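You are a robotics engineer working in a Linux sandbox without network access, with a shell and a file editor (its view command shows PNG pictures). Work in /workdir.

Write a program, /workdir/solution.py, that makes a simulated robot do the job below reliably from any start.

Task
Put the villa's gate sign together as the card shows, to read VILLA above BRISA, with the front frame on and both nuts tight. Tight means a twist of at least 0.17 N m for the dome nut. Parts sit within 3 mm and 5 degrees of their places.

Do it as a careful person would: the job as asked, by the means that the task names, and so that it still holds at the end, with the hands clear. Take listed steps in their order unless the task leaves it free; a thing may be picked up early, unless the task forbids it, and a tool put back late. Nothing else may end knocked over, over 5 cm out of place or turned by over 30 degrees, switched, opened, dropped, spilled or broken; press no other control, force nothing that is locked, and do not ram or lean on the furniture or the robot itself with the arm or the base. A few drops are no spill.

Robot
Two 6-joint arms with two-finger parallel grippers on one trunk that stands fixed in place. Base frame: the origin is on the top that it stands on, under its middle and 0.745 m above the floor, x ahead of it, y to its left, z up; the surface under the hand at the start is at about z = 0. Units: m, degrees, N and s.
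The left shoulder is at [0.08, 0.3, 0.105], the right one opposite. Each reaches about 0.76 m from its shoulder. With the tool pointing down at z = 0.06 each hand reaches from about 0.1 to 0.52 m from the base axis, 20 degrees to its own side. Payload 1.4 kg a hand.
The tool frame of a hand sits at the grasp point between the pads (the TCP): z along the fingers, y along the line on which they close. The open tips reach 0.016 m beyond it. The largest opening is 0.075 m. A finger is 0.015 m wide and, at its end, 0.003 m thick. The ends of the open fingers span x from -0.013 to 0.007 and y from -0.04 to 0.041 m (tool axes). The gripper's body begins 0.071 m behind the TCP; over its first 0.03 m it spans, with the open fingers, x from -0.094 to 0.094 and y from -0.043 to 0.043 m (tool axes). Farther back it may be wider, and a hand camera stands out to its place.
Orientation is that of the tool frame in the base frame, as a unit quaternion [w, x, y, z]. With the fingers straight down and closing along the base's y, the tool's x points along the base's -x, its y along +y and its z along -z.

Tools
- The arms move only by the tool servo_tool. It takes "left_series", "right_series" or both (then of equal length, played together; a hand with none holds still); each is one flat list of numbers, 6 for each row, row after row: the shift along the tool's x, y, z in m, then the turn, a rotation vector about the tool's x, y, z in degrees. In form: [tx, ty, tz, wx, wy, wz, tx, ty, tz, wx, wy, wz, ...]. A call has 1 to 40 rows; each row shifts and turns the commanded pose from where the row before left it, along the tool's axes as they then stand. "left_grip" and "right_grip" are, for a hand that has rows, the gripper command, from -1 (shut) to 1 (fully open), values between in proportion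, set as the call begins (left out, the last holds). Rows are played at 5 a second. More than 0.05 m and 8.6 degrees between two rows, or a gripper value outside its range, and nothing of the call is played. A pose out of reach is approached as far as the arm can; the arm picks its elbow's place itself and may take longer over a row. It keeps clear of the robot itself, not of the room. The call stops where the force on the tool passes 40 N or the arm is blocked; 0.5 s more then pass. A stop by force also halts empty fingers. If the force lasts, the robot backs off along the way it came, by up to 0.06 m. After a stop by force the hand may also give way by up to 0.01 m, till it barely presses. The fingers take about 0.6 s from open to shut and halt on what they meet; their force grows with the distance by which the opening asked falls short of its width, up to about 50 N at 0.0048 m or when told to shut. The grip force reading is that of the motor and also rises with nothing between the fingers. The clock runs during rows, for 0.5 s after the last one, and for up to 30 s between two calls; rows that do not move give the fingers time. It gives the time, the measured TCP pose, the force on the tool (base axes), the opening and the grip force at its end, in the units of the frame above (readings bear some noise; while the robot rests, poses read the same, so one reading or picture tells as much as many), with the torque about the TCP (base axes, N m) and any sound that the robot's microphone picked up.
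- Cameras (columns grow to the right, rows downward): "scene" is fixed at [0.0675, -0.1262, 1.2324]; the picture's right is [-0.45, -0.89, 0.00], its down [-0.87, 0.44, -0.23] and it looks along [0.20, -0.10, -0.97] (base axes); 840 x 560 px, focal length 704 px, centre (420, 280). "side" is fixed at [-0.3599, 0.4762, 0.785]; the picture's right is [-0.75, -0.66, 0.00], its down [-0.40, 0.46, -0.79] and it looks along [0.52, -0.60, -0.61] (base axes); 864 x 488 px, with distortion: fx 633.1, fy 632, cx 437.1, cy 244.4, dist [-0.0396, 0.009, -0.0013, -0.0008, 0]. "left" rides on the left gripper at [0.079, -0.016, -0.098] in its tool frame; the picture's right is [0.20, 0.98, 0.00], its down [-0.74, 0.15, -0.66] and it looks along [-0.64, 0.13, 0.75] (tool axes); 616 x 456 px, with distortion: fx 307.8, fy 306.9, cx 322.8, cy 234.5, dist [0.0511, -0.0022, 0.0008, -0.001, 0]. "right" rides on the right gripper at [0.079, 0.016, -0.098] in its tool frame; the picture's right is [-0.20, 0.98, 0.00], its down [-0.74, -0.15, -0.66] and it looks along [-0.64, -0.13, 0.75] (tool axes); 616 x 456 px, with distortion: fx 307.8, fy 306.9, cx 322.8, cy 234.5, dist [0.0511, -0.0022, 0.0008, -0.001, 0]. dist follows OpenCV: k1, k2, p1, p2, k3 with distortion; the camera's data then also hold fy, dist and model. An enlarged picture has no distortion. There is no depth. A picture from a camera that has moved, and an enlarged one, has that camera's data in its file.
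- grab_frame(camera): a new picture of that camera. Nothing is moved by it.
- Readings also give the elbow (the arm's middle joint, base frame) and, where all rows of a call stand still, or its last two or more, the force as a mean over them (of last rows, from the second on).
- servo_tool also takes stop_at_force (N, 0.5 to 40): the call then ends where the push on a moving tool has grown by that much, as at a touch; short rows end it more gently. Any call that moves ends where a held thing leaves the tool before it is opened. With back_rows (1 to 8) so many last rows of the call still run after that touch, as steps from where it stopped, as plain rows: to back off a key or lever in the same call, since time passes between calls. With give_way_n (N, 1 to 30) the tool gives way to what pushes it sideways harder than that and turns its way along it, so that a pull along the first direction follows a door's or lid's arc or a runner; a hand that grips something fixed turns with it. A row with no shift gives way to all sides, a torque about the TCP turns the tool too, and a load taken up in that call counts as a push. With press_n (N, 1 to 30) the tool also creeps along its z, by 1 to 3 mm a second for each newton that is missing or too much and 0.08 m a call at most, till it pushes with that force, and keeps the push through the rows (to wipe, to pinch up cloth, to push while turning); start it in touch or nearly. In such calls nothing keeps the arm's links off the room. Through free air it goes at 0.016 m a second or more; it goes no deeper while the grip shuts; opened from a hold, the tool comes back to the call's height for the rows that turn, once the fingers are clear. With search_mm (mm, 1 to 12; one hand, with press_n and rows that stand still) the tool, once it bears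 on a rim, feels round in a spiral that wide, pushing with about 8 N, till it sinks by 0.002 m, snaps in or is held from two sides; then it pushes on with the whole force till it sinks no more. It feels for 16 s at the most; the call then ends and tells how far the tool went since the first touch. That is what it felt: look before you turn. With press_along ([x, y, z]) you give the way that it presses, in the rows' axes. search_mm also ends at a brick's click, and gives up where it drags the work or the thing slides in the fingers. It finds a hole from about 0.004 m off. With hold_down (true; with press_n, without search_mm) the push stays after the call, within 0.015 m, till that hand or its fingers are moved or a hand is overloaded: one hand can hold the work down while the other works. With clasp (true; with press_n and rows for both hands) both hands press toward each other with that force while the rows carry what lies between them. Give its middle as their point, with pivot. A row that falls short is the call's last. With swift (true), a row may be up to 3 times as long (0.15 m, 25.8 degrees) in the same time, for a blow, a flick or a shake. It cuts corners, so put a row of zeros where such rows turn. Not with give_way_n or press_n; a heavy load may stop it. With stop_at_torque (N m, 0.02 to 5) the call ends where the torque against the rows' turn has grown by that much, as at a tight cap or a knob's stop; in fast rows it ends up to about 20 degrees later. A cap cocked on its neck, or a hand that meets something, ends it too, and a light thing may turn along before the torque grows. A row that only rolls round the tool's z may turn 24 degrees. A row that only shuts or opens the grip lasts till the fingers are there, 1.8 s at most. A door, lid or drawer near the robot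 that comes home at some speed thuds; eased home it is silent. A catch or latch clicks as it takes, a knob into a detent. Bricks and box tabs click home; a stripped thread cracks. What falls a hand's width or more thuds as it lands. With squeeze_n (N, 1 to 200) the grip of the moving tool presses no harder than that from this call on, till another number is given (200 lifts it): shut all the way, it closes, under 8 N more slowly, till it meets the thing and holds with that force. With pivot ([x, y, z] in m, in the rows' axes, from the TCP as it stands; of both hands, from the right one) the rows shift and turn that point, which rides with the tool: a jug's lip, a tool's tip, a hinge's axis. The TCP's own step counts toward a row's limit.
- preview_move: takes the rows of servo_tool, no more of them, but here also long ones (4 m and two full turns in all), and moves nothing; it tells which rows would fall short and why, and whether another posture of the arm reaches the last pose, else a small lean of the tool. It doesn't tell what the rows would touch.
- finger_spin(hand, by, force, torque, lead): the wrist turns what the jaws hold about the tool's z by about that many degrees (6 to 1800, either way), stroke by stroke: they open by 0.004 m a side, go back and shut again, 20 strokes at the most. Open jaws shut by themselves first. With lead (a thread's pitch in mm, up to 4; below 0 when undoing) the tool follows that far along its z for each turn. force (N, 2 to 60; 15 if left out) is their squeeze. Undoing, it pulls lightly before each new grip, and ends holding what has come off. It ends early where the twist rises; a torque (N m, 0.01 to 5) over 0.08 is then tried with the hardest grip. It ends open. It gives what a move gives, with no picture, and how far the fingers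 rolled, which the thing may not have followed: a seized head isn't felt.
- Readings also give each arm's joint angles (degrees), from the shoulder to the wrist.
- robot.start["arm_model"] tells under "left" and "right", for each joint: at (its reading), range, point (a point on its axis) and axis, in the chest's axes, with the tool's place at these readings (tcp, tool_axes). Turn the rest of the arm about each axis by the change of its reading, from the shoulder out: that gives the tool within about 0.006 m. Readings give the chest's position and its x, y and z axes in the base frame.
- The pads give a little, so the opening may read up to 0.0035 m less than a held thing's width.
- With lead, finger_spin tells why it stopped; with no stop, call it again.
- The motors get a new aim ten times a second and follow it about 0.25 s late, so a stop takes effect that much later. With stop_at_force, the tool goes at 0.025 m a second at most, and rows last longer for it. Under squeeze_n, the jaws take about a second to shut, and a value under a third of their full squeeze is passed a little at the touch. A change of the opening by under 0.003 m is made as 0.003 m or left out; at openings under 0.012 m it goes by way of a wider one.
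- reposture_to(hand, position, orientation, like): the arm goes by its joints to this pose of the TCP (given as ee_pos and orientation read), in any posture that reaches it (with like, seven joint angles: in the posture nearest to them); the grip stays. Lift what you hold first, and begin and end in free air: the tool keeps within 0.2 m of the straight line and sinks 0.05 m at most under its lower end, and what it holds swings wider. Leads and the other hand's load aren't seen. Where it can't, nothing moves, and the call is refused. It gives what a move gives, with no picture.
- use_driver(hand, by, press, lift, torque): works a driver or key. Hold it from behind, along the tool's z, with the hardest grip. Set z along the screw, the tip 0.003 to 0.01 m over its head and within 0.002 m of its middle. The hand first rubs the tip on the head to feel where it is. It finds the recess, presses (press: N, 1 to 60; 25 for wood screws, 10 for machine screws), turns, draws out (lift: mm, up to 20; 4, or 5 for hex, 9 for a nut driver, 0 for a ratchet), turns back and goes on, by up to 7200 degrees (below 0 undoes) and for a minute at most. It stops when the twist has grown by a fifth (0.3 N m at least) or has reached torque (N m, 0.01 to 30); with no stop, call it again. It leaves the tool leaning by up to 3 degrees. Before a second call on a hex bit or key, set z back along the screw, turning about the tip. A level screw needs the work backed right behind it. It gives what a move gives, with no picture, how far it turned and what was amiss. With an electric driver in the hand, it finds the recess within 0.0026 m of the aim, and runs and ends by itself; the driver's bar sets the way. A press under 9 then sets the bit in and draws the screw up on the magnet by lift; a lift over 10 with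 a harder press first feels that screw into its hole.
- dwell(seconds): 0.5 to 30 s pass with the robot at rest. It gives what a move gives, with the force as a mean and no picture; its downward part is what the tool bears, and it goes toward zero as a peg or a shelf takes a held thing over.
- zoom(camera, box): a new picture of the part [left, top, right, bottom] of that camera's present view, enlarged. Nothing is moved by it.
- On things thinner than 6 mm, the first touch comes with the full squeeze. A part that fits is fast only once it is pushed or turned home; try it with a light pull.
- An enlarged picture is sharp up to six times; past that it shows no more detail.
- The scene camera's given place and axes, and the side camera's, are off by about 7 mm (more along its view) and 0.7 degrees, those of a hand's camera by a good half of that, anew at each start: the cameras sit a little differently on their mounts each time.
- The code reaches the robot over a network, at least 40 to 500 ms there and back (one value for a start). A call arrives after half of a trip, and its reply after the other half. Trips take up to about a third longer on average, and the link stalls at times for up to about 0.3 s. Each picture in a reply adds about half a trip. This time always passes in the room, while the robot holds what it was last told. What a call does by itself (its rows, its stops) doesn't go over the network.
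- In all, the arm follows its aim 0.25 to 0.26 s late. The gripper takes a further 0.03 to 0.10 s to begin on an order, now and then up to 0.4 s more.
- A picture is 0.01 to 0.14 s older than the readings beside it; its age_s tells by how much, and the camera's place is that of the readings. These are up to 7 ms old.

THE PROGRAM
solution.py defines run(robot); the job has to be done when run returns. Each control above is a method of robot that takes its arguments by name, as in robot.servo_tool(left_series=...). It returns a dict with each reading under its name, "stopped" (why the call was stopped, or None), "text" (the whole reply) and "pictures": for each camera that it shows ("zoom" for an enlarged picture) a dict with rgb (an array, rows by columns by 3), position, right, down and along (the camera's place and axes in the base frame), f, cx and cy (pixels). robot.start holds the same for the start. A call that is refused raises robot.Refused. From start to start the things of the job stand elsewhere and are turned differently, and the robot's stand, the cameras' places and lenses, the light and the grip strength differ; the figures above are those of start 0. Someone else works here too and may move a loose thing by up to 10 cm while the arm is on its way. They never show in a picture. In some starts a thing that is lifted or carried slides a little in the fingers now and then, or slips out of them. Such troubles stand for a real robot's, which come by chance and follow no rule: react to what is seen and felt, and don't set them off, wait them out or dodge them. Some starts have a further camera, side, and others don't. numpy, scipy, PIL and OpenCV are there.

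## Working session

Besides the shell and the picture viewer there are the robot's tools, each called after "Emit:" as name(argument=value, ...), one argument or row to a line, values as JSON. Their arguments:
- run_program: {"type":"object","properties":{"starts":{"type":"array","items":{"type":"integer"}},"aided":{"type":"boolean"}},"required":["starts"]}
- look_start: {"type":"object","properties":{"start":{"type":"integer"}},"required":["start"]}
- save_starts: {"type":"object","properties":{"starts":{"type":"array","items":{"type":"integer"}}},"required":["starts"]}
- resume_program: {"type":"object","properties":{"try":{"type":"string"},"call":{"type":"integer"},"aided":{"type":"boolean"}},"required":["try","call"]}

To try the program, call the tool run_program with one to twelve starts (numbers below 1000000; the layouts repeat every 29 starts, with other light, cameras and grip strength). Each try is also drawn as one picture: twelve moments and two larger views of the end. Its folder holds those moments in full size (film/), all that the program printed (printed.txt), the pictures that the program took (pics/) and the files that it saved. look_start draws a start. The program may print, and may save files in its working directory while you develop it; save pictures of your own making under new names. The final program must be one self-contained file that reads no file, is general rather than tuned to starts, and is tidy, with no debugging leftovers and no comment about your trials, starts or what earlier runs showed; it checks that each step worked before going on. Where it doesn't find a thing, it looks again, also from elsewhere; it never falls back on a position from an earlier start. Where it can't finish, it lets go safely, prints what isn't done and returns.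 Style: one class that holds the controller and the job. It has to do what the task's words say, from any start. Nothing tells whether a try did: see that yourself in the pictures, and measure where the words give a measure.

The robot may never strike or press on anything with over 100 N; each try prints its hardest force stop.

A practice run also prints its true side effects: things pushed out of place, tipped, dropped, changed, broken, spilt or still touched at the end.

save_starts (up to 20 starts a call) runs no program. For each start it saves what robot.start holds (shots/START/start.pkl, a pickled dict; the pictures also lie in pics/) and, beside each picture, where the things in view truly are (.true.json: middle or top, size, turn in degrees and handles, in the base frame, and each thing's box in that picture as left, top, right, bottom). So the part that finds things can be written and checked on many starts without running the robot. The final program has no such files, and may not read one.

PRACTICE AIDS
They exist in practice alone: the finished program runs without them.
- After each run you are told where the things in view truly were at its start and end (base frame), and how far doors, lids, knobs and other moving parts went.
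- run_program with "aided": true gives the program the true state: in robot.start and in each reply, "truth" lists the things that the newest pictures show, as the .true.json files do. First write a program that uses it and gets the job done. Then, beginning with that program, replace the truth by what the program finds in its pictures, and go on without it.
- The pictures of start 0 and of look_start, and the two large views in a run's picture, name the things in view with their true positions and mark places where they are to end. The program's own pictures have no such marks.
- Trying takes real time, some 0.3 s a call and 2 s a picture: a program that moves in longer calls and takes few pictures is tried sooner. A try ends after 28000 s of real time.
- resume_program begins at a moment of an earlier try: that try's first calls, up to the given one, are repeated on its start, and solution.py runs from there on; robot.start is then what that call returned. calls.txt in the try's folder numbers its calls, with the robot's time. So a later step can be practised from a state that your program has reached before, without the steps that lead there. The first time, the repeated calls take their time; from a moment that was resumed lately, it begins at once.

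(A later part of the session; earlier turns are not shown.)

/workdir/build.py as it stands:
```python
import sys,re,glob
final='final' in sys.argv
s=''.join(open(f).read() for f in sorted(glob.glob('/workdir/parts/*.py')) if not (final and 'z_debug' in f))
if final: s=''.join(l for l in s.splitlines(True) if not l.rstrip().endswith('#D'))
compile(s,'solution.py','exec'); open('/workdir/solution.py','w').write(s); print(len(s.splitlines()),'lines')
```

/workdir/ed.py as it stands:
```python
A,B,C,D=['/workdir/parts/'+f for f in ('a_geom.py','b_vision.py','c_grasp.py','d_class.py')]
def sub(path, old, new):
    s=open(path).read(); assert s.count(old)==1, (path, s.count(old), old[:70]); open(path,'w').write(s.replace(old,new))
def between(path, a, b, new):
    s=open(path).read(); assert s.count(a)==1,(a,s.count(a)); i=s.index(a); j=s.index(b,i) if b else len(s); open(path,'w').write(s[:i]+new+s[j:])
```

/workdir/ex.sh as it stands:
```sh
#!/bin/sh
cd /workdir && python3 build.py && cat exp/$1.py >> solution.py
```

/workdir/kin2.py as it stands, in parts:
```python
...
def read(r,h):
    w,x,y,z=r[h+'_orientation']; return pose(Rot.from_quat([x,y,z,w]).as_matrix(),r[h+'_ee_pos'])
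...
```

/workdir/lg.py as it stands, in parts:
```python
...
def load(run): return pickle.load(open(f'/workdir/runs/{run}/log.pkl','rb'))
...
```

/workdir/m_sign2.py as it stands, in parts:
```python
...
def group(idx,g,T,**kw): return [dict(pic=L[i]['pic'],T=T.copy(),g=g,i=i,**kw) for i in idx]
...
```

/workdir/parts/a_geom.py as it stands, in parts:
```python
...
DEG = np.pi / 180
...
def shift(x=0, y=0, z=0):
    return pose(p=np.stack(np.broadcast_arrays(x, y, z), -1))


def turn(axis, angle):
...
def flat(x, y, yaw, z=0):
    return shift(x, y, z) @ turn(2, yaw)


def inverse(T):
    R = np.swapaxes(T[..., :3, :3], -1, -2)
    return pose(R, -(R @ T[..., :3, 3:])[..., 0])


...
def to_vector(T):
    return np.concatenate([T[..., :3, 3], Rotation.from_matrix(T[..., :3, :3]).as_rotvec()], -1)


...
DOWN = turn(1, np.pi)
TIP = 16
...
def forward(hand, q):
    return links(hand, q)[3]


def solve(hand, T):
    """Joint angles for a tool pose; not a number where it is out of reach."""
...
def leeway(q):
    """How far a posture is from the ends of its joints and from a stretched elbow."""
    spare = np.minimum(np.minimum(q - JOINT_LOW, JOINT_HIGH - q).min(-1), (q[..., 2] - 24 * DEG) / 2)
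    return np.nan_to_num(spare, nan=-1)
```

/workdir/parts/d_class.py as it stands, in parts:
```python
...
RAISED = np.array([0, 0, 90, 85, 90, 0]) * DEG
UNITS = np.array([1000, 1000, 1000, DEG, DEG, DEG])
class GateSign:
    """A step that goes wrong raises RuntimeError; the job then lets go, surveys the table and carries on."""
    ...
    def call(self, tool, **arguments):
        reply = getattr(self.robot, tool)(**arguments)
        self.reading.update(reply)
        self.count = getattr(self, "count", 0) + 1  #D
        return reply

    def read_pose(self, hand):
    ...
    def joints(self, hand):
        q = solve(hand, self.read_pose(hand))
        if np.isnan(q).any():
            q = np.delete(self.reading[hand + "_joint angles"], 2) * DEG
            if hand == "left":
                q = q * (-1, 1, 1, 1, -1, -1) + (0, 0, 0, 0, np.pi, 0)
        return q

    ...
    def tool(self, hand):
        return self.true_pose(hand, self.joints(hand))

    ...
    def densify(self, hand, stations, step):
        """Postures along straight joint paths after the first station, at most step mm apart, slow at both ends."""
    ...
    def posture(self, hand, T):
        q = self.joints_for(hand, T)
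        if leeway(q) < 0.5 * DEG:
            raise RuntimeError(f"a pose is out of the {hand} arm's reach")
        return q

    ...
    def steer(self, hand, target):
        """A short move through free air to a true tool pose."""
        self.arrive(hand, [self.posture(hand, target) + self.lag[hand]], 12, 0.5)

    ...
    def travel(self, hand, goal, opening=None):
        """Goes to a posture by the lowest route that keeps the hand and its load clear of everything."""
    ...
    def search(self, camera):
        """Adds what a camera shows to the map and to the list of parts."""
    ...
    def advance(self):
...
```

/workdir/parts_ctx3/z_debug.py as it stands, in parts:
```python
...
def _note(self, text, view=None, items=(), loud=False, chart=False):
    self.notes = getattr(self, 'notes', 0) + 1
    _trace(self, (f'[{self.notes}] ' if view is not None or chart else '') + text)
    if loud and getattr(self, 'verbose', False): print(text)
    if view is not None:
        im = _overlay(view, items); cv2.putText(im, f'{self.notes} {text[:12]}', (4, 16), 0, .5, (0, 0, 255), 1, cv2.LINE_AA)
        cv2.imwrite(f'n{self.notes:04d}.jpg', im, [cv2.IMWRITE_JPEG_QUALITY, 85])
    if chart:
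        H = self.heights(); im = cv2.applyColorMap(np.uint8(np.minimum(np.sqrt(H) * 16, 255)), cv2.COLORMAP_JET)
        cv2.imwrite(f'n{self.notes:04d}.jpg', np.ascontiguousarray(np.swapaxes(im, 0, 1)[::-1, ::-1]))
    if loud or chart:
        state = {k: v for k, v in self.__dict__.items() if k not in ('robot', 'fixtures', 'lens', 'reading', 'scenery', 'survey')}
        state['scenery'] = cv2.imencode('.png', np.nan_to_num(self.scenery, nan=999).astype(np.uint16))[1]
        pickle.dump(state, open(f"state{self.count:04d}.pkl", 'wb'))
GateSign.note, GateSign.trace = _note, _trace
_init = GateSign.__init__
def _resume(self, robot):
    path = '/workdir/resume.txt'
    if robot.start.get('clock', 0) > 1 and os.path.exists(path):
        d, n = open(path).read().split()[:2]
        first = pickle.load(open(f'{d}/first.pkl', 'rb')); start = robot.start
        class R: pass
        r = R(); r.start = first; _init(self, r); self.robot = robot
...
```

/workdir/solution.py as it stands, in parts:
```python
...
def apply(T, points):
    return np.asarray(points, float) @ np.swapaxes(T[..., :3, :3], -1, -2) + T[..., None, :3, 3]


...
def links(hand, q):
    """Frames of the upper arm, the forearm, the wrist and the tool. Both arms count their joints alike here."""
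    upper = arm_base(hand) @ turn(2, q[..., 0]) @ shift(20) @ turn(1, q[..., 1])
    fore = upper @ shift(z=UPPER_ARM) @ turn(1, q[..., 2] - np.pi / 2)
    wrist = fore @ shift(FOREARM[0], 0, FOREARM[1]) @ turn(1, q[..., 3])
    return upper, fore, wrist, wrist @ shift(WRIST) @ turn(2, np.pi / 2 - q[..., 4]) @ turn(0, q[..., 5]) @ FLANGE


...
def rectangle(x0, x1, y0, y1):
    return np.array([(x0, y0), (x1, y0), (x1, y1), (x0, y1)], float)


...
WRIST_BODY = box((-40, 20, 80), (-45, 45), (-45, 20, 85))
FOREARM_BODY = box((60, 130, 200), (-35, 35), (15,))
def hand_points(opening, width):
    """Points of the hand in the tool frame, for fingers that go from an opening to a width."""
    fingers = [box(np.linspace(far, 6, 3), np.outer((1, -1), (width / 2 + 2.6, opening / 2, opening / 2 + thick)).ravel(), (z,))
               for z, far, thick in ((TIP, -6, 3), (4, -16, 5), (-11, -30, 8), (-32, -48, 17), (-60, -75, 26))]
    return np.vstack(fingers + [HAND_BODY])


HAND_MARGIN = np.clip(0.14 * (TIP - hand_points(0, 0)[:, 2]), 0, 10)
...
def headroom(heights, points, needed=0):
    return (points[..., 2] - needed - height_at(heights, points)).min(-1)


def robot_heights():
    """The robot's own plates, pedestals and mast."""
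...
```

```bash
cd /workdir && python3 - <<'EOF'
from ed import *
sub(D,"""        self.count = getattr(self, "count", 0) + 1  #D
""","""        self.count = getattr(self, "count", 0) + 1  #D
        self.odd(reply)  #D
""")
s=open('parts/z_debug.py').read()
s=s.replace("GateSign.note, GateSign.trace = _note, _trace\n","""GateSign.note, GateSign.trace = _note, _trace
def _odd(self, reply):
    usual = ('left_', 'right_', 'clock', 'chest', 'text', 'pictures', 'stopped', 'truth')
    extra = {k: v for k, v in reply.items() if not k.startswith(usual)}
    if extra or reply.get('stopped'): self.trace(f"ODD {extra} {reply.get('stopped')}")
    if os.path.exists('/workdir/verbose'): self.trace(reply['text'])
GateSign.odd = _odd
""")
open('parts/z_debug.py','w').write(s)
EOF
cat > exp/x8.py <<'EOF'

def run(robot):
    g = GateSign(robot); hand = 'right'
    g.travel(hand, np.array([84, -11, 122, 66, 89, -3]) * DEG, 72)
    print(g.reading['text'][:900])
    T = g.tool(hand)
    for dz in (30, 50):
        q = g.posture(hand, shift(13, 4, -dz) @ T)
        poses = forward(hand, np.vstack([g.aim[hand], g.densify(hand, [g.aim[hand], q], 12)])); rows = to_vector(inverse(poses[:-1]) @ poses[1:]) / UNITS
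        print(robot.preview_move(right_series=rows.ravel().tolist())['text'])
        g.steer(hand, shift(13, 4, -dz) @ T); print(g.reading['text'][:1000]); print(np.round((g.aim[hand] - g.joints(hand)) / DEG, 1), np.round(g.aim[hand] / DEG, 1))
EOF
./ex.sh x8; echo "/workdir/runs/020_start3 21" > resume.txt; ls runs/020_start3/*.pkl | head -4; grep -n "SETBACK" -B12 runs/020_start1/trace.txt | grep -v " seen " | cut -c1-150
```

```text
1531 lines
runs/020_start3/first.pkl
runs/020_start3/state0019.pkl
runs/020_start3/state0021.pkl
runs/020_start3/state0092.pkl
315-218 392s sunk to [-0.27  0.24  0.36  0.01  0.07  0.1 ]
316-220 394s [187] hold tile changed [-0.11  0.01 -0.05  0.03  0.19  0.  ] 0.82 64
317-220 394s [188] sight sign moved [-1.66 -1.06 -0.27  0.18  0.06  0.19] 0.91 75
318-220 394s before release [-2.56  0.37  0.33 -0.38 -0.51 -0.29] lift 0.0
319-223 398s [190] sight sign moved [ 1.61  0.21  0.72 -0.28 -0.16 -0.12] 0.94 90
320-223 398s [191] tile (0, 2) off [-1.55  0.37 -0.78 -0.1  -0.11 -0.32] 0.94 68
321-223 398s tile (0, 0) off [-1.42  0.35 -1.    0.38 -0.32 -0.37] 0.97 70
322-223 398s tile (0, 1) off [-1.48  0.38 -0.84  0.13 -0.2  -0.28] 0.97 70
323-223 398s == tile L at [ 500.  -61.   26. -147.] right cost 9.0 grasp 58 4.0 to (0, 3)
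324-223 398s travel right [28. 39. 61. 55. 87. -1.] routes 1 worst 0
325-224 403s lag [ 0.01  0.8  -0.07  0.15  0.07 -0.16] was [-0.07  0.66  0.34 -0.35 -0.07 -0.18]
326-225 403s [195] sight tile moved [-19.59   4.11 -23.9   -0.89 -41.42   0.9 ] 0.54 53
327:225 403s SETBACK a pose is out of the right arm's reach
--
405-282 508s [246] tile (0, 3) off [-1.96 -0.25 -0.76  0.01 -0.22 -0.23] 0.99 71
406-282 508s tile (0, 0) off [-1.93  0.51 -1.01  0.46 -0.38 -0.74] 0.96 69
407-282 508s tile (0, 1) off [-1.81  0.49 -0.83  0.14 -0.28 -0.33] 0.97 70
408-282 508s tile (0, 2) off [-1.95  0.53 -0.86  0.14 -0.29 -0.34] 0.96 69
409-282 508s == tile A at [ 138. -266.    0.  -39.] right cost 17.6 grasp 30 7.6 to [ 225. -215.  180.]
410-282 508s travel right [ 41.   9. 125.  77.  95.  -5.] routes 2 worst 0
411-283 513s lag [-0.1   0.38  0.29 -0.21 -0.33 -0.2 ] was [-0.14  0.6   0.16 -0.28 -0.27 -0.22]
412-284 513s [251] sight tile moved [ 1.4  -3.01  1.69 -1.   -0.14  0.07] 0.96 94
413-285 515s lag [-0.34  0.55  0.24 -0.31 -0.37 -0.32] was [-0.1   0.38  0.29 -0.21 -0.33 -0.2 ]
414-286 515s [252] sight tile moved [-0.29  0.34  0.02 -0.19 -0.03 -0.04] 0.94 92
415-286 515s hover 15: miss 0.60 [ 0.75  0.13 -0.08  0.16 -0.2  -0.14]
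416-287 517s sunk to [ 6.36 -0.15 -8.83  0.03  0.01 -0.07]
417:287 517s SETBACK the fingers do not get down to the tile
```

Emit:
resume_program(
  try="020_start3",
  call=21,
)

```text
start 3: the program ran to its end; ended at 38 s after 6 calls; force stops 0; side effects: none; picture: runs/021_start3/film.png
truly, at the start (base frame, m): letter tile middle [0.083, -0.485, 0.005], turned -17.0 degrees; letter tile middle [0.481, -0.325, 0.005], turned -143.0 degrees; letter tile middle [0.502, -0.174, 0.005], turned -131.0 degrees; letter tile middle [0.286, -0.054, 0.005], turned 39.0 degrees; letter tile middle [0.206, -0.66, 0.005], turned 19.0 degrees; letter tile middle [0.422, 0.099, 0.005], turned 88.0 degrees; letter tile middle [0.567, -0.355, 0.005], turned -145.0 degrees; letter tile middle [0.321, -0.557, 0.005], turned -102.0 degrees; letter tile middle [0.215, 0.049, 0.005], turned 80.0 degrees; letter tile middle [0.093, -0.114, 0.005], turned 85.0 degrees; front frame middle [0.485, -0.56, 0.017], turned -82.0 degrees; dome nut middle [0.392, -0.094, 0.009], turned 104.0 degrees; dome nut middle [0.3, 0.019, 0.009], turned -61.0 degrees; clay flower pot middle [0.435, 0.25, 0.043], turned -90.0 degrees; sign back middle [0.334, -0.25, 0.013], turned -90.0 degrees; frame rest middle [0.485, -0.56, 0.007], turned -82.0 degrees
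truly, at the end (base frame, m): letter tile middle [0.083, -0.485, 0.005], turned -17.0 degrees; letter tile middle [0.481, -0.325, 0.005], turned -143.0 degrees; letter tile middle [0.502, -0.174, 0.005], turned -131.0 degrees; letter tile middle [0.286, -0.054, 0.005], turned 39.0 degrees; letter tile middle [0.206, -0.66, 0.005], turned 19.0 degrees; letter tile middle [0.422, 0.099, 0.005], turned 88.0 degrees; letter tile middle [0.567, -0.355, 0.005], turned -145.0 degrees; letter tile middle [0.321, -0.557, 0.005], turned -102.0 degrees; letter tile middle [0.215, 0.049, 0.005], turned 80.0 degrees; letter tile middle [0.093, -0.114, 0.005], turned 85.0 degrees; front frame middle [0.485, -0.56, 0.017], turned -82.0 degrees; dome nut middle [0.392, -0.094, 0.009], turned 104.0 degrees; dome nut middle [0.3, 0.019, 0.009], turned -61.0 degrees; sign back middle [0.334, -0.25, 0.013], turned -90.0 degrees
t_orientation: [-0.032, 0.94, -0.326, -0.091]
left_force: [0.6, -0.3, -0.4]
left_wrist_torque: [-0.02, -0.01, -0.02]
left_grip_width: 0.075
left_finger_force: 0.0
left_joint angles: [-142.2, 14.9, 0.0, 71.6, 82.3, 89.8, -0.4]
left_elbow: [-0.009, 0.354, 0.3602]
right_ee_pos: [0.078, -0.1122, 0.0908]
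right_orientation: [0.014, -0.69, 0.724, 0.023]
right_force: [-1.2, -0.4, -0.5]
right_wrist_torque: [0.01, -0.02, 0.0]
right_grip_width: 0.072
right_finger_force: 0.1
right_joint angles: [84.4, -11.0, 0.0, 121.8, 66.2, 89.1, -2.8]
right_elbow: [0.0571, -0.3298, 0.364]
right joints allow a turn about the tool's z of: [130.0, -120.0]
chest position: [-0.0, 0.0003, 0.1052]
chest axes: [[1.0, 0.0, 0.0], [0.0, 1.0, 0.0], [0.0, 0.0, 1.0]]
every row is in reach
clock: 36.2
left_ee_pos: [-0.2022, 0.5037, 0.1906]
left_orientation: [-0.032, 0.94, -0.326, -0.091]
left_force: [-0.1, -0.6, -0.2]
left_wrist_torque: [-0.02, -0.01, -0.04]
left_grip_width: 0.075
left_finger_force: 0.0
left_joint angles: [-142.2, 14.9, 0.0, 71.6, 82.3, 89.8, -0.4]
left_elbow: [-0.01, 0.3538, 0.3599]
right_ee_pos: [0.0927, -0.1075, 0.0618]
right_orientation: [0.018, -0.688, 0.725, 0.022]
right_force: [-0.5, -0.2, 0.1]
right_wrist_torque: [-0.01, -0.02, -0.02]
right_grip_width: 0.072
right_finger_force: 0.0
right_joint angles: [81.1, -8.6, 0.0, 126.5, 58.8, 89.3, -5.9]
right_elbow: [0.057, -0.3191, 0.366]
right joints allow a turn about the tool's z of: [130.0, -120.0]
chest position: [-0.0, 0.0003, 0.1052]
chest axes: [[1.0, 0.0, 0.0], [0.0, 1.0, 0.0], [0.0, 0.0, 1.0]]
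[-0.2  0.2  0.2 -0.3 -0.3 -0.2] [ 80.9  -8.3 126.7  58.6  89.   -6.1]
every row is in reach
clock: 38.0
left_ee_pos: [-0.2022, 0.5037, 0.1906]
left_orientation: [-0.032, 0.94, -0.326, -0.091]
left_force: [0.5, 0.3, -0.6]
left_wrist_torque: [0.0, 0.02, 0.0]
left_grip_width: 0.075
left_finger_force: 0.0
left_joint angles: [-142.2, 14.9, 0.0, 71.6, 82.3, 89.8, -0.4]
left_elbow: [-0.01, 0.3538, 0.3599]
right_ee_pos: [0.0917, -0.1066, 0.0418]
right_orientation: [0.018, -0.689, 0.724, 0.021]
right_force: [0.6, -0.6, 0.9]
right_wrist_torque: [-0.04, 0.0, 0.0]
right_grip_width: 0.072
right_finger_force: 0.1
right_joint angles: [81.5, -6.9, 0.0, 129.8, 53.9, 89.4, -5.6]
right_elbow: [0.058, -0.312, 0.3669]
right joints allow a turn about the tool's z of: [130.0, -120.0]
chest position: [-0.0, 0.0003, 0.1052]
chest axes: [[1.0, 0.0, 0.0], [0.0, 1.0, 0.0], [0.0, 0.0, 1.0]]
[-0.5  0.2  0.3 -0.4 -0.5 -0.4] [ 81.   -6.6 130.2  53.6  88.9  -6.1]
```

```bash
cd /workdir && cat > exp/x8.py <<'EOF'

def run(robot):
    g = GateSign(robot); hand = 'right'
    call = g.call
    def spy(tool, **kw):
        if tool == 'servo_tool': print('PRE', robot.preview_move(right_series=kw['right_series'])['text'])
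        r = call(tool, **kw)
        if tool == 'servo_tool': print([l for l in r['text'].splitlines() if not l.startswith(('left_', 'chest', 'right_f', 'right_w', 'right_g', 'right_o'))], len(kw['right_series']) / 6)
        if g.count > 26: raise SystemExit
        return r
    g.call = spy
    g.advance()
EOF
./ex.sh x8
```

```text
1531 lines
```

Emit:
resume_program(
  try="020_start3",
  call=21,
)

```text
start 3: the program crashed; ended at 30 s after 1 calls; force stops 0; side effects: none; picture: runs/022_start3/film.png
truly, at the start (base frame, m): letter tile middle [0.083, -0.485, 0.005], turned -17.0 degrees; letter tile middle [0.481, -0.325, 0.005], turned -143.0 degrees; letter tile middle [0.502, -0.174, 0.005], turned -131.0 degrees; letter tile middle [0.286, -0.054, 0.005], turned 39.0 degrees; letter tile middle [0.206, -0.66, 0.005], turned 19.0 degrees; letter tile middle [0.422, 0.099, 0.005], turned 88.0 degrees; letter tile middle [0.567, -0.355, 0.005], turned -145.0 degrees; letter tile middle [0.321, -0.557, 0.005], turned -102.0 degrees; letter tile middle [0.215, 0.049, 0.005], turned 80.0 degrees; letter tile middle [0.093, -0.114, 0.005], turned 85.0 degrees; front frame middle [0.485, -0.56, 0.017], turned -82.0 degrees; dome nut middle [0.392, -0.094, 0.009], turned 104.0 degrees; dome nut middle [0.3, 0.019, 0.009], turned -61.0 degrees; clay flower pot middle [0.435, 0.25, 0.043], turned -90.0 degrees; sign back middle [0.334, -0.25, 0.013], turned -90.0 degrees; frame rest middle [0.485, -0.56, 0.007], turned -82.0 degrees
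truly, at the end (base frame, m): letter tile middle [0.083, -0.485, 0.005], turned -17.0 degrees; letter tile middle [0.481, -0.325, 0.005], turned -143.0 degrees; letter tile middle [0.502, -0.174, 0.005], turned -131.0 degrees; letter tile middle [0.286, -0.054, 0.005], turned 39.0 degrees; letter tile middle [0.206, -0.66, 0.005], turned 19.0 degrees; letter tile middle [0.422, 0.099, 0.005], turned 88.0 degrees; letter tile middle [0.567, -0.355, 0.005], turned -145.0 degrees; letter tile middle [0.321, -0.557, 0.005], turned -102.0 degrees; letter tile middle [0.215, 0.049, 0.005], turned 80.0 degrees; letter tile middle [0.093, -0.114, 0.005], turned 85.0 degrees; front frame middle [0.485, -0.56, 0.017], turned -82.0 degrees; dome nut middle [0.392, -0.094, 0.009], turned 104.0 degrees; dome nut middle [0.3, 0.019, 0.009], turned -61.0 degrees; sign back middle [0.334, -0.25, 0.013], turned -90.0 degrees; frame rest middle [0.485, -0.56, 0.007], turned -82.0 degrees; sign card middle [0.715, -0.11, 0.133], turned -91.0 degrees
Traceback (most recent call last):
  File "solution.py", line 1543, in run
    g.advance()
    ~~~~~~~~~^^
  File "solution.py", line 1417, in advance
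    self.note(f"== {part['kind']} {part['letter']} at {np.round(v6(part['pose'])[[0, 1, 2, 5]])} {hand} cost {cost:.1f} grasp {grasp['width']} {grasp['cost']:.1f} to {where if final and finish != self.fit_frame else np.round(v6(target)[[0, 1, 5]])}", loud=True)  #D
    ~~~~~~~~~^^^^^^^^^^^^^^^^^^^^^^^^^^^^^^^^^^^^^^^^^^^^^^^^^^^^^^^^^^^^^^^^^^^^^^^^^^^^^^^^^^^^^^^^^^^^^^^^^^^^^^^^^^^^^^^^^^^^^^^^^^^^^^^^^^^^^^^^^^^^^^^^^^^^^^^^^^^^^^^^^^^^^^^^^^^^^^^^^^^^^^^^^^^^^^^^^^^^^^^^^^^^^^^^^^^^^^^^^^^^^^^^^^^^^^^^^^^^^^^^^^^^^^^^
  File "solution.py", line 1506, in _note
    pickle.dump(state, open(f"state{self.count:04d}.pkl", 'wb'))
    ~~~~~~~~~~~^^^^^^^^^^^^^^^^^^^^^^^^^^^^^^^^^^^^^^^^^^^^^^^^^
AttributeError: Can't get local object 'run.<locals>.spy'
```

```bash
cd /workdir && sed -i "s/if k not in ('robot', 'fixtures', 'lens', 'reading', 'scenery', 'survey')}/if k not in ('robot', 'fixtures', 'lens', 'reading', 'scenery') and not callable(v)}/" parts/z_debug.py && sed -i 's/raise SystemExit/raise KeyError/; s/    g.advance()/    with suppress(KeyError): g.advance()/' exp/x8.py && ./ex.sh x8
```

```text
1531 lines
```

Emit:
resume_program(
  try="020_start3",
  call=21,
)

```text
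start 3: the program ran to its end; ended at 39 s after 9 calls; force stops 0; side effects: none; picture: runs/023_start3/film.png
truly, at the start (base frame, m): letter tile middle [0.083, -0.485, 0.005], turned -17.0 degrees; letter tile middle [0.481, -0.325, 0.005], turned -143.0 degrees; letter tile middle [0.502, -0.174, 0.005], turned -131.0 degrees; letter tile middle [0.286, -0.054, 0.005], turned 39.0 degrees; letter tile middle [0.206, -0.66, 0.005], turned 19.0 degrees; letter tile middle [0.422, 0.099, 0.005], turned 88.0 degrees; letter tile middle [0.567, -0.355, 0.005], turned -145.0 degrees; letter tile middle [0.321, -0.557, 0.005], turned -102.0 degrees; letter tile middle [0.215, 0.049, 0.005], turned 80.0 degrees; letter tile middle [0.093, -0.114, 0.005], turned 85.0 degrees; front frame middle [0.485, -0.56, 0.017], turned -82.0 degrees; dome nut middle [0.392, -0.094, 0.009], turned 104.0 degrees; dome nut middle [0.3, 0.019, 0.009], turned -61.0 degrees; clay flower pot middle [0.435, 0.25, 0.043], turned -90.0 degrees; sign back middle [0.334, -0.25, 0.013], turned -90.0 degrees; frame rest middle [0.485, -0.56, 0.007], turned -82.0 degrees
truly, at the end (base frame, m): letter tile middle [0.083, -0.485, 0.005], turned -17.0 degrees; letter tile middle [0.481, -0.325, 0.005], turned -143.0 degrees; letter tile middle [0.502, -0.174, 0.005], turned -131.0 degrees; letter tile middle [0.286, -0.054, 0.005], turned 39.0 degrees; letter tile middle [0.206, -0.66, 0.005], turned 19.0 degrees; letter tile middle [0.422, 0.099, 0.005], turned 88.0 degrees; letter tile middle [0.567, -0.355, 0.005], turned -145.0 degrees; letter tile middle [0.321, -0.557, 0.005], turned -102.0 degrees; letter tile middle [0.215, 0.049, 0.005], turned 80.0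 degrees; letter tile middle [0.093, -0.114, 0.005], turned 85.0 degrees; front frame middle [0.485, -0.56, 0.017], turned -82.0 degrees; dome nut middle [0.392, -0.094, 0.009], turned 104.0 degrees; dome nut middle [0.3, 0.019, 0.009], turned -61.0 degrees; sign back middle [0.334, -0.25, 0.013], turned -90.0 degrees
PRE every row is in reach
['clock: 34.8', 'right_ee_pos: [0.0781, -0.11, 0.0934]', 'right_joint angles: [84.3, -11.2, 0.0, 121.3, 66.2, 89.1, -2.7]', 'right_elbow: [0.0569, -0.331, 0.3639]', "right joints allow a turn about the tool's z of: [130.0, -120.0]"] 18.0
PRE right hand would fall short: row 7, 9, 10 (row 7: the arm would meet the robot's body; short by 0.003 m and 0.0 degrees; no clear posture reaches the last pose from here; it does with the tool turned by [1.0, 15.0, 1.0] degrees about the base axes)
['clock: 37.4', 'right_ee_pos: [0.077, -0.0983, 0.0497]', 'right_joint angles: [84.6, -6.8, 0.0, 127.8, 55.0, 88.6, -2.6]', 'right_elbow: [0.059, -0.3111, 0.367]', "right hand out of reach, approached as far as the arm can: row 9 (row 9: the arm would meet the robot's body; short by 0.004 m and 0.0 degrees)", "right joints allow a turn about the tool's z of: [130.0, -120.0]"] 12.0
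PRE right hand would fall short: row 4, 5 (row 4: the arm would meet the robot's body; short by 0.004 m and 0.0 degrees; no clear posture reaches the last pose from here; it does with the tool turned by [1.0, 15.0, 1.0] degrees about the base axes)
['clock: 39.0', 'right_ee_pos: [0.0732, -0.0997, 0.0504]', 'right_joint angles: [85.6, -6.8, 0.0, 127.7, 55.5, 88.7, -2.1]', 'right_elbow: [0.059, -0.3111, 0.367]', "right hand out of reach, approached as far as the arm can: row 4 (row 4: the arm would meet the robot's body; short by 0.004 m and 0.0 degrees)", "right joints allow a turn about the tool's z of: [130.0, -60.0]"] 6.0
```

```bash
cd /workdir && cat > exp/x9.py <<'EOF'

def run(robot):
    import re
    g = GateSign(robot); hand = 'right'
    g.travel(hand, np.array([30, 10, 95, 75, 90, 0]) * DEG, 72)
    rng = np.random.default_rng(0); out = []
    while len(out) < 700:
        c = np.array([0, 0]) if len(out) % 2 else np.array([60, -300])
        r = rng.uniform(70, 190) if len(out) % 2 else rng.uniform(70, 200); a = rng.uniform(-100, 40) * DEG if len(out) % 2 else rng.uniform(-90, 90) * DEG
        p = c + r * np.array([np.cos(a), np.sin(a)])
        T = flat(*p, rng.uniform(0, 6.3), rng.choice([5, 20, 50])) @ DOWN @ turn(1, rng.choice([0, 0, 8, -8, 16, -16, 24, -24, 32, -32]) * DEG) @ shift(z=-TIP)
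        q = solve(hand, T)
        if leeway(q) < 3 * DEG: continue
        mid = q + 0.7 * (RAISED - q) * (0, 1, 1, 1, 1, 0); mid[0] = min(mid[0], 50 * DEG)
        qs = np.vstack([np.linspace(g.aim[hand], mid, 6), np.linspace(mid, q, 9)[1:]])
        poses = forward(hand, qs); rows = to_vector(inverse(poses[:-1]) @ poses[1:]) / UNITS
        out.append((q, robot.preview_move(right_series=rows.ravel().tolist())['text']))
    pickle.dump(out, open('prev.pkl', 'wb'))
EOF
./ex.sh x9
```

```text
1531 lines
```

Emit:
resume_program(
  try="020_start3",
  call=21,
)

```text
start 3: the program ran to its end; ended at 79 s after 702 calls; force stops 0; side effects: none; picture: runs/024_start3/film.png
truly, at the start (base frame, m): letter tile middle [0.083, -0.485, 0.005], turned -17.0 degrees; letter tile middle [0.481, -0.325, 0.005], turned -143.0 degrees; letter tile middle [0.502, -0.174, 0.005], turned -131.0 degrees; letter tile middle [0.286, -0.054, 0.005], turned 39.0 degrees; letter tile middle [0.206, -0.66, 0.005], turned 19.0 degrees; letter tile middle [0.422, 0.099, 0.005], turned 88.0 degrees; letter tile middle [0.567, -0.355, 0.005], turned -145.0 degrees; letter tile middle [0.321, -0.557, 0.005], turned -102.0 degrees; letter tile middle [0.215, 0.049, 0.005], turned 80.0 degrees; letter tile middle [0.093, -0.114, 0.005], turned 85.0 degrees; front frame middle [0.485, -0.56, 0.017], turned -82.0 degrees; dome nut middle [0.392, -0.094, 0.009], turned 104.0 degrees; dome nut middle [0.3, 0.019, 0.009], turned -61.0 degrees; clay flower pot middle [0.435, 0.25, 0.043], turned -90.0 degrees; sign back middle [0.334, -0.25, 0.013], turned -90.0 degrees; frame rest middle [0.485, -0.56, 0.007], turned -82.0 degrees
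truly, at the end (base frame, m): letter tile middle [0.083, -0.485, 0.005], turned -17.0 degrees; letter tile middle [0.481, -0.325, 0.005], turned -143.0 degrees; letter tile middle [0.502, -0.174, 0.005], turned -131.0 degrees; letter tile middle [0.286, -0.054, 0.005], turned 39.0 degrees; letter tile middle [0.206, -0.66, 0.005], turned 19.0 degrees; letter tile middle [0.422, 0.099, 0.005], turned 88.0 degrees; letter tile middle [0.567, -0.355, 0.005], turned -145.0 degrees; letter tile middle [0.321, -0.557, 0.005], turned -102.0 degrees; letter tile middle [0.215, 0.049, 0.005], turned 80.0 degrees; letter tile middle [0.093, -0.114, 0.005], turned 85.0 degrees; front frame middle [0.485, -0.56, 0.017], turned -82.0 degrees; dome nut middle [0.392, -0.094, 0.009], turned 104.0 degrees; dome nut middle [0.3, 0.019, 0.009], turned -61.0 degrees; sign back middle [0.334, -0.25, 0.013], turned -90.0 degrees; sign card middle [0.715, -0.11, 0.133], turned -91.0 degrees; frame rest middle [0.485, -0.56, 0.007], turned -82.0 degrees
```

```bash
cd /workdir && python3 - <<'EOF'
import pickle,re,collections
out=pickle.load(open('runs/024_start3/prev.pkl','rb'))
c=collections.Counter(re.sub(r'[-\d.]+(, )?','',t)[:150] for q,t in out)
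for k,v in c.most_common(12): print(v,k)
print([t for q,t in out if 'short' in t][:3])
EOF
```

```text
366 every row is in reach
319 right hand would fall short: row  (row : the arm would meet the robot's body; short by  m and  degrees; no clear posture reaches the last pose from he
15 right hand would fall short: row  (row : the arm would meet the robot's body; short by  m and  degrees; another posture of the arm reaches the last po
["right hand would fall short: row 10, 11, 12, 13 (row 10: the arm would meet the robot's body; short by 0.006 m and 1.0 degrees; no clear posture reaches the last pose from here)", "right hand would fall short: row 13 (row 13: the arm would meet the robot's body; short by 0.024 m and 2.0 degrees; no clear posture reaches the last pose from here)", "right hand would fall short: row 12, 13 (row 12: the arm would meet the robot's body; short by 0.009 m and 3.0 degrees; no clear posture reaches the last pose from here; it does with the tool turned by [-4.0, -15.0, 0.0] degrees about the base axes)"]
```

```bash
cd /workdir && cat > t8.py <<'EOF'
import pickle,re,sys
from solution import *
out=pickle.load(open('runs/024_start3/prev.pkl','rb'))
q=np.array([o[0] for o in out]); bad=np.array([('13' in o[1].split('(')[0]) for o in out]); mast=np.arange(len(q))%2==1
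H=robot_heights(); Hd=cv2.dilate(H,cv2.getStructuringElement(cv2.MORPH_ELLIPSE,(3,3)))
T=forward('right',q); P=apply(T,hand_points(72,58)); _,fore,wrist,_=links('right',q)
arm=np.concatenate([apply(fore,FOREARM_BODY),apply(wrist,WRIST_BODY)],-2)
ok=np.minimum(headroom(Hd,P,HAND_MARGIN),headroom(Hd,arm,10))>-.5
for m,name in ((mast,'mast'),(~mast,'base')): print(name,'ok&bad',(ok&bad&m).sum(),'ok&good',(ok&~bad&m).sum(),'no&good',(~ok&~bad&m).sum(),'no&bad',(~ok&bad&m).sum())
import matplotlib; matplotlib.use('Agg')
EOF
python3 t8.py 2>&1 | tail -5; cat >> t8.py <<'EOF'
EOF
sed -i '$d' t8.py; cat >> t8.py <<'EOF'
im=np.full((700,1400,3),255,np.uint8)
for k,(m,c) in enumerate(((mast,(0,0)),(~mast,(60,-300)))):
    for i in np.flatnonzero(m):
        # position of the obstacle axis in the tool frame at body height
        M=inverse(T[i]); a,b=apply(M,[(*c,0),(*c,100)]); z=-90; p=a+(b-a)*(z-a[2])/(b[2]-a[2])
        cv2.circle(im,(int(350+700*k+p[0]*1.6),int(350+p[1]*1.6)),4,(0,0,255) if bad[i] else (0,160,0),-1 if ok[i] else 1)
    cv2.rectangle(im,(int(350+700*k-94*1.6),int(350-44*1.6)),(int(350+700*k+94*1.6),int(350+44*1.6)),(0,0,0))
cv2.imwrite('view/a.png',im)
EOF
python3 t8.py >/dev/null
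```

```text
Traceback (most recent call last):
  File "/workdir/t8.py", line 10, in <module>
    import matplotlib; matplotlib.use('Agg')
    ^^^^^^^^^^^^^^^^^
ModuleNotFoundError: No module named 'matplotlib'
```

View /workdir/view/a.png

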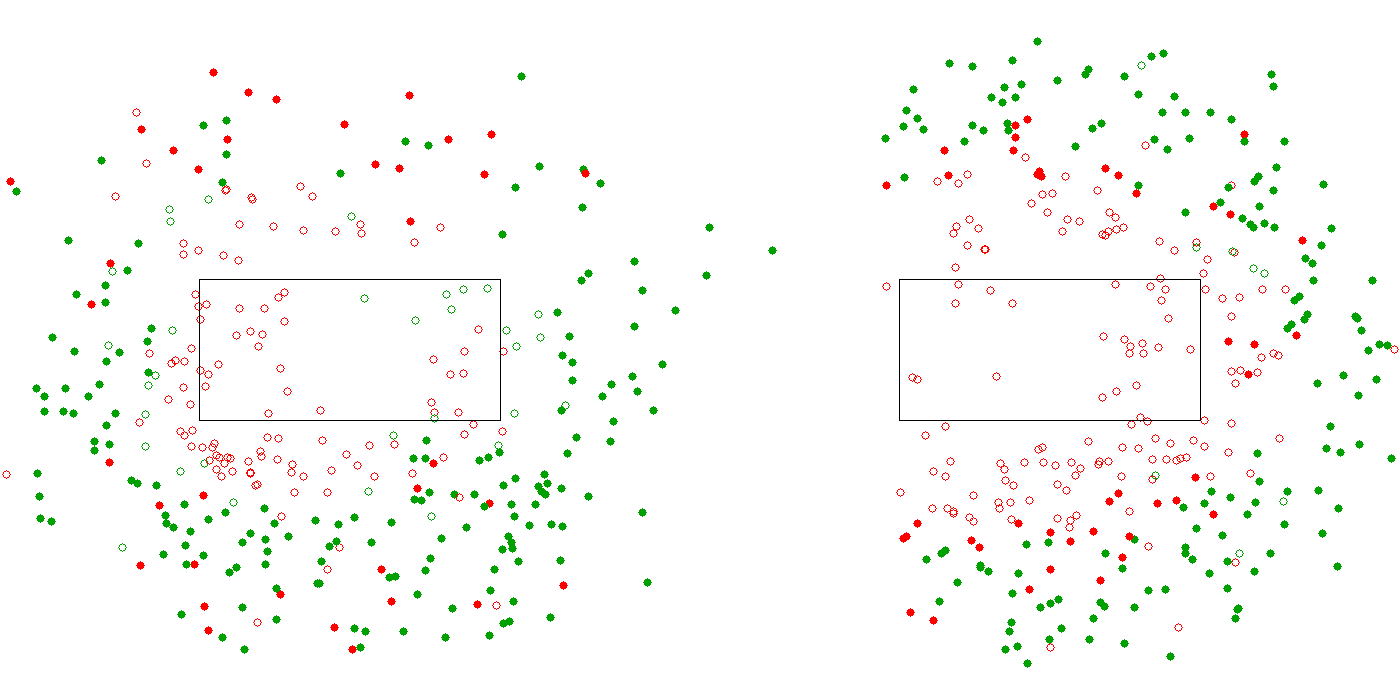

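```bash
cd /workdir && cat >> t8.py <<'EOF'
np.set_printoptions(suppress=True,linewidth=200)
tip=apply(T,[(0,0,TIP)])[:,0]
for m in (mast,~mast):
  for i in np.flatnonzero(ok&bad&m)[:24]:
    t=out[i][1]; print(np.round(tip[i]).astype(int),np.round(q[i]/DEG).astype(int),'wrist',np.round(wrist[i,:3,3]).astype(int),re.search(r'row (\d+):',t).group(1),re.search(r'by ([\d.]+) m',t).group(1))
  print()
EOF
python3 t8.py
```

```text
mast ok&bad 36 ok&good 170 no&good 33 no&bad 111
base ok&bad 43 ok&good 157 no&good 8 no&bad 142
[ 120 -147    5] [ 68 -18 143  47  91   6] wrist [ 124 -141  265] 13 0.012
[  16 -186   20] [117 -32 147  60  84 -46] wrist [   2 -187  280] 12 0.024
[ -20 -166   20] [126   5 126  65  93  -9] wrist [-97 -84 254] 9 0.005
[  59 -143    5] [100 -36 153  46 108  45] wrist [  42 -191  260] 13 0.01
[ -18 -183   20] [106 -28 146  62  90  82] wrist [  22 -165  276] 13 0.027
[  40 -124    5] [ 83 -21 146  55  90 107] wrist [  80 -142  261] 13 0.009
[  63 -106    5] [127   4 139  52 118 -59] wrist [ -80 -115  208] 10 0.004
[  37 -131    5] [118 -20 146  55 122  92] wrist [ -16 -157  257] 13 0.004
[  44 -167   20] [113 -25 145  61  90 -60] wrist [   1 -162  276] 12 0.019
[  70 -141    5] [  74  -18  144   61   67 -104] wrist [ 106 -135  263] 13 0.009
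[ 101 -126    5] [125 -21 159  45 122 -84] wrist [ -18 -189  210] 11 0.005
[  76 -161   50] [ 67 -27 138  68  90  68] wrist [ 120 -162  306] 13 0.013
[ 69 -96   5] [ 87 -26 150  33  89  -1] wrist [  67 -160  257] 13 0.023
[ 46 -75  20] [ 82  -7 132  55  90  87] wrist [ 90 -79 276] 12 0.017
[ -8 -83  50] [124  -3 123  63  97 -67] wrist [-78 -92 298] 11 0.034
[ -22 -183    5] [143 -27 149  58  90 -84] wrist [ -52 -215  261] 13 0.015
[   2 -139    5] [ 95 -22 146  56  90 103] wrist [  46 -144  261] 13 0.013
[96  2  5] [ 81  20 105  55  90  16] wrist [115  42 261] 13 0.003
[  60 -153    5] [ 97 -14 141  53  90 -24] wrist [  37 -115  261] 13 0.012
[152  84   5] [ 90  31  93  57 106 -85] wrist [ 60  94 242] 13 0.004
[  28 -161   50] [ 81 -18 135  68  84  50] wrist [  88 -119  298] 13 0.017
[   3 -127    5] [108 -23 146  41  88  -9] wrist [  13 -153  264] 12 0.014
[  15 -113   50] [124 -13 131  64  98 -72] wrist [ -53 -129  298] 11 0.025
[ -14 -110   20] [138  18 119  68 111 -38] wrist [-170  -91  219] 9 0.012

[ 105 -175   20] [ 62 -31 146  64  98  85] wrist [ 122 -183  281] 13 0.024
[  62 -149    5] [ 54 -19 149  55  75  70] wrist [ 155 -172  242] 13 0.026
[ 122 -393   20] [-72 -29 146  62  90  45] wrist [ 102 -432  276] 12 0.015
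[ 186 -146    5] [ 78 -18 149  47 106 -97] wrist [  94 -141  242] 13 0.012
[ 109 -391   50] [-85   4 129  78  81  15] wrist [  81 -559  245] 12 0.01
[ 104 -163   20] [105 -15 143  61 103 -56] wrist [  14 -123  256] 13 0.018
[ 139 -381   20] [-69 -10 139  64  82  28] wrist [ 132 -490  255] 13 0.014
[  67 -449    5] [ -72  -31  151   60   90 -112] wrist [ 100 -421  261] 12 0.006
[  60 -414   20] [-138  -15  147   64   72   45] wrist [ -69 -417  240] 11 0.01
[  70 -442   20] [-120    8  132   67   72   32] wrist [ -70 -524  217] 13 0.009
[  86 -385   20] [-37  -8 142  67 101 -25] wrist [ 221 -421  237] 13 0.017
[ 168 -279    5] [-27 -17 149  60  79  45] wrist [ 208 -374  241] 13 0.015
[ 189 -356    5] [-41 -31 151  60  90 100] wrist [ 155 -384  261] 13 0.009
[ 161 -342   50] [-32 -38 142  74  98  77] wrist [ 154 -358  311] 13 0.018
[ 143 -162    5] [104 -33 160  52 114 -93] wrist [  34 -196  228] 12 0.013
[ 180 -353   20] [ -4 -33 148  65  90 -90] wrist [ 183 -309  276] 13 0.011
[ 186 -287   50] [-14 -38 143  74  90 100] wrist [ 168 -327  306] 13 0.019
[ 118 -211   20] [ 64 -37 149  63  84 -50] wrist [ 108 -200  280] 12 0.018
[  93 -366   50] [-65  -7 135  77  90   1] wrist [ 152 -498  266] 12 0.007
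[ 137 -286   50] [  8 -15 136  75  90   2] wrist [ 249 -272  284] 13 0.019
[ 111 -415   20] [-69 -36 148  61  75 -67] wrist [ 100 -408  281] 13 0.018
[ 170 -310   20] [ 18 -37 150  67  90 -77] wrist [ 165 -266  276] 12 0.006
[ 177 -281   20] [-46 -23 152  64  70  56] wrist [ 159 -404  241] 12 0.009
[ 104 -413   20] [-28 -23 148  63 103 -57] wrist [ 195 -373  256] 13 0.023
```

```bash
cd /workdir && grep -n "SETBACK" -B7 runs/020_start2/trace.txt | grep -v " seen " | cut -c1-150; grep "seen sign" runs/020_start2/trace.txt | cut -c1-130
```

```text
129-94 178s hover 15: miss 27.24 [ -1.38   5.72 -68.1    0.69  -1.55   0.48]
130-95 180s lag [ -8.93   2.64  21.75 -21.66  -6.8   -9.25] was [-5.02  1.8   6.29 -6.21 -5.37 -4.86]
131-96 180s [66] sight tile moved [ 0.06 -0.05  0.05 -0.01  0.04  0.01] 0.95 93
132-96 180s hover 15: miss 27.22 [ -1.43   5.76 -68.05   0.7   -1.52   0.49]
133-97 182s lag [ -9.63   2.99  22.5  -22.39  -7.51  -9.96] was [-5.77  2.22  7.04 -6.96 -6.09 -5.61]
134-98 182s [67] sight tile moved [-0.02  0.01 -0.03 -0.01 -0.06  0.01] 0.90 88
135-98 182s hover 15: miss 27.23 [ -1.34   5.79 -68.07   0.71  -1.58   0.5 ]
136:98 182s SETBACK the hand does not settle over its goal
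--
185-137 238s hover 15: miss 81.49 [ 79.62  26.68 -12.09   1.2   -3.68  -1.1 ]
186-138 241s lag [ -8.5   32.05 -17.46 -10.52  -3.59  -2.6 ] was [-8.21  8.61 -1.21 -8.16 -3.31 -3.36]
187-139 241s [96] sight tile moved [ 0.35 -0.08  0.26 -0.12 -0.06  0.13] 0.90 88
188-139 241s hover 15: miss 75.57 [ 73.37  25.87 -11.11   1.86  -4.36  -0.69]
189-140 244s lag [ -8.43  31.54 -17.48 -10.28  -3.76  -2.68] was [-8.35  9.36 -1.96 -8.91 -3.45 -2.98]
190-141 244s [97] sight tile moved [ 0.04 -0.05 -0.03 -0.01  0.05  0.02] 0.90 88
191-141 244s hover 15: miss 68.52 [ 66.79  23.07 -10.83   2.13  -4.89  -0.06]
192:141 244s SETBACK the hand does not settle over its goal
--
233-178 311s [117] survey: missing {}
234-178 311s == tile I at [ 231. -379.    0.   -8.] right cost 3.1 grasp 58 0.4 to (0, 1)
235-178 311s travel left [142.  15.  72.  82.  90.   0.] routes 1 worst 0
236-179 322s lag [-0.31  0.49  0.26 -0.38 -0.26 -0.18] was [-0.48  0.1   0.09  0.07 -0.47 -0.42]
237-179 322s travel right [-22.   1. 119.  66.  90. -13.] routes 1 worst 0
238-180 328s lag [ -2.3    6.22 -17.71  10.73  -3.25   6.05] was [-11.26  13.11  -5.71  -3.59  -1.12   3.17]
239-181 328s [119] sight tile moved [-4.55 20.64 27.91 -1.98 11.95 -0.69] 0.40 26
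240:181 328s SETBACK the tile is not where it was
--
288-218 386s gripped 57.0 force 52.3
289-220 389s [148] hold tile changed [-0.15 -0.03  2.85  0.04  0.18  0.17] 0.92 73
290-220 389s slot (0, 1) low -30.94 high 61.20
291-220 389s travel right [ 14.   6. 116.  52.  73. 105.] routes 1 worst 0
292-221 396s lag [-4.16  2.98 -7.34  4.22 -0.98 -0.93] was [-1.8   3.01 -9.12  6.22 -2.27  2.35]
293-222 396s [150] hold tile changed [ 0.07 -0.13  0.01 -1.07  0.27 -0.36] 0.96 76
294-222 396s [151] sight sign moved [ -6.06  20.56 -10.21   0.11   5.72   4.97] 0.42 24
295:222 396s SETBACK the sign is not where it was
--
447-332 612s tile (0, 2) off [-0.92  0.4   0.42 -0.01 -0.34 -0.37] 0.92 66
448-332 612s == tile B at [159. -24.   0.  63.] right cost 8.9 grasp 58 0.0 to [195. -35. 150.]
449-332 612s travel right [ 69.  14. 102.  62.  87.   6.] routes 1 worst 0
450-333 617s lag [-0.93  0.78 -0.28  0.22 -0.55 -0.69] was [-0.9   0.79 -0.79  0.39 -0.32 -0.59]
451-334 617s [245] sight tile moved [0.55 4.7  0.29 0.77 0.18 0.06] 0.95 93
452-335 620s lag [-0.72  0.44 -0.1   0.22 -0.41 -0.42] was [-0.93  0.78 -0.28  0.22 -0.55 -0.69]
453-336 620s [246] sight tile moved [ 4.72  4.3   3.29 -0.    0.07 -0.42] 0.09 9
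454:336 620s SETBACK the tile is not where it was
6 16s [3] seen sign None [ 318.16 -151.79   -8.6     0.71   -0.01  -90.13] share 0.97 181 letter 1.00 1.00
101 184s [69] seen sign None [ 318.2  -151.85   -9.05    0.67   -0.17  -90.22] share 0.98 182 letter 1.00 1.00
144 246s [99] seen sign None [ 318.28 -151.87   -9.35    0.54   -0.21  -90.22] share 0.96 178 letter 1.00 1.00
184 336s [121] seen sign None [ 318.15 -151.77   -8.68    0.65   -0.07  -90.18] share 0.96 178 letter 1.00 1.00
232 425s [154] seen sign None [ 340.96 -127.68   -6.84    0.02   -0.01  -83.  ] share 0.24 44 letter 1.00 1.00
233 425s [155] seen sign None [334.18 -69.93  -9.7    0.65  -0.23 -83.09] share 0.95 177 letter 1.00 1.00
341 634s [248] seen sign None [334.18 -69.92  -9.49   0.54  -0.13 -83.01] share 0.97 180 letter 1.00 1.00
```

```bash
cd /workdir && grep -n "SETBACK" -B6 runs/020_start4/trace.txt | grep -v " seen " | cut -c1-150 | head -34; grep "==" runs/020_start4/trace.txt | cut -c1-110 | head -14
```

```text
68-49 85s == tile R at [ 166. -102.   26. -144.] left cost 1.1 grasp 58 0.0 to (1, 1)
69-49 85s travel left [-82.  31.  74.  72.  96.  64.] routes 1 worst 0
70-50 90s lag [-0.02  0.01  0.92 -0.74 -0.14  0.12] was [ 0.04  0.29  0.33 -0.31 -0.22 -0.01]
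71-51 90s [45] sight tile moved [  8.05  20.16 -11.67   0.92   2.28  -1.  ] 0.98 96
72-52 94s lag [-0.15  0.18  0.61 -0.34 -0.21 -0.21] was [-0.02  0.01  0.92 -0.74 -0.14  0.12]
73-53 94s [46] sight tile moved [-0.79  1.3  -0.12 -0.   -0.    0.  ] 0.02 2
74:53 94s SETBACK the tile is not where it was
--
195-143 266s lag [ -1.91   1.9   12.08 -12.42  -3.01  -4.36] was [-0.54  0.96  5.35 -4.54 -1.9  -2.67]
196-144 266s [116] sight tile moved [ 0.49 -0.13  0.02 -0.09 -0.12 -0.05] 0.93 91
197-144 266s hover 15: miss 12.64 [ -0.44  -0.24 -31.62   0.9    0.71   0.28]
198-145 268s lag [ -2.72   2.4   12.83 -13.06  -3.57  -5.2 ] was [-1.23  1.43  6.1  -5.29 -2.46 -3.42]
199-146 268s [117] sight tile moved [-0.12 -0.02 -0.09 -0.03  0.02 -0.02] 0.93 91
200-146 268s hover 15: miss 12.68 [ -0.46  -0.27 -31.71   0.92   0.73   0.26]
201:146 268s SETBACK the hand does not settle over its goal
--
373-269 492s travel left [-40.  60.  36.  80.  80.  98.] routes 1 worst 0
374-270 497s lag [-0.13  0.23  0.86 -0.77 -0.28 -0.08] was [-0.22  0.3   0.44 -0.31 -0.32 -0.22]
375-271 497s [206] sight tile moved [-17.78 -10.55  20.75   0.76  -3.04  -1.09] 0.98 96
376-272 499s lag [-0.12  0.09  0.82 -0.53 -0.19 -0.15] was [-0.13  0.23  0.86 -0.77 -0.28 -0.08]
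377-273 499s [207] sight tile moved [-0.52 -2.49  2.73  0.16  0.11 -0.07] 0.98 96
378-273 499s hover 15: miss 2.10 [-0.33 -1.78  4.04 -0.18  0.21 -0.05]
379:273 499s SETBACK a pose is out of the left arm's reach
--
428-310 573s == tile I at [ 188. -293.    0. -128.] right cost 3.1 grasp 58 0.4 to (0, 1)
429-310 573s travel left [142.  15.  72.  82.  90.   0.] routes 1 worst 0
430-311 582s lag [-0.04  0.26  0.2  -0.39 -0.45 -0.11] was [-0.15  0.43  0.08 -0.27 -0.2  -0.13]
431-311 582s travel right [  6. -42. 143.  69.  85. -46.] routes 1 worst 0
432-312 584s lag [144.68 -40.92  72.07 -18.37  15.39  -6.79] was [ 2.89  4.79 10.43 -4.12 11.98 10.83]
433-313 584s [242] sight tile moved [0. 0. 0. 0. 0. 0.] 0.00 0
434:313 584s SETBACK the tile is not where it was
--
444-322 586s [251] survey: missing {}
445-322 586s == tile I at [ 188. -293.    0. -128.] right cost 4.9 grasp 58 1.8 to (0, 1)
19 16s == tile B at [202.  72.  26. -57.] left cost 1.1 grasp 58 0.0 to (1, 0)
21 38s == tile B at [202.  72.  26. -57.] left cost 0.9 grasp 58 0.0 to (1, 0)
49 85s == tile R at [ 166. -102.   26. -144.] left cost 1.1 grasp 58 0.0 to (1, 1)
70 109s == tile R at [ 244. -103.    0. -142.] left cost 1.0 grasp 58 0.0 to (1, 1)
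95 168s == tile A at [357. 404.   0. 134.] left cost 1.4 grasp 58 0.0 to (0, 4)
120 220s == tile I at [ 188. -293.    0. -128.] right cost 2.1 grasp 58 0.4 to (1, 2)
128 248s == tile I at [ 188. -293.    0. -128.] right cost 1.6 grasp 58 0.0 to (1, 2)
189 351s == tile L at [522. 154.   0. -84.] left cost 2.2 grasp 58 0.4 to (0, 3)
219 406s == tile I at [133. 201.   0. -26.] left cost 5.1 grasp 58 1.8 to (1, 2)
243 447s == tile S at [246. 366.   0. -63.] left cost 0.9 grasp 58 0.0 to (1, 3)
269 492s == tile L at [525.  25.   0.  44.] left cost 7.9 grasp 58 1.8 to (0, 2)
284 512s == tile L at [525.  25.   0.  44.] left cost 10.8 grasp 58 4.0 to (0, 2)
310 573s == tile I at [ 188. -293.    0. -128.] right cost 3.1 grasp 58 0.4 to (0, 1)
322 586s == tile I at [ 188. -293.    0. -128.] right cost 4.9 grasp 58 1.8 to (0, 1)
```

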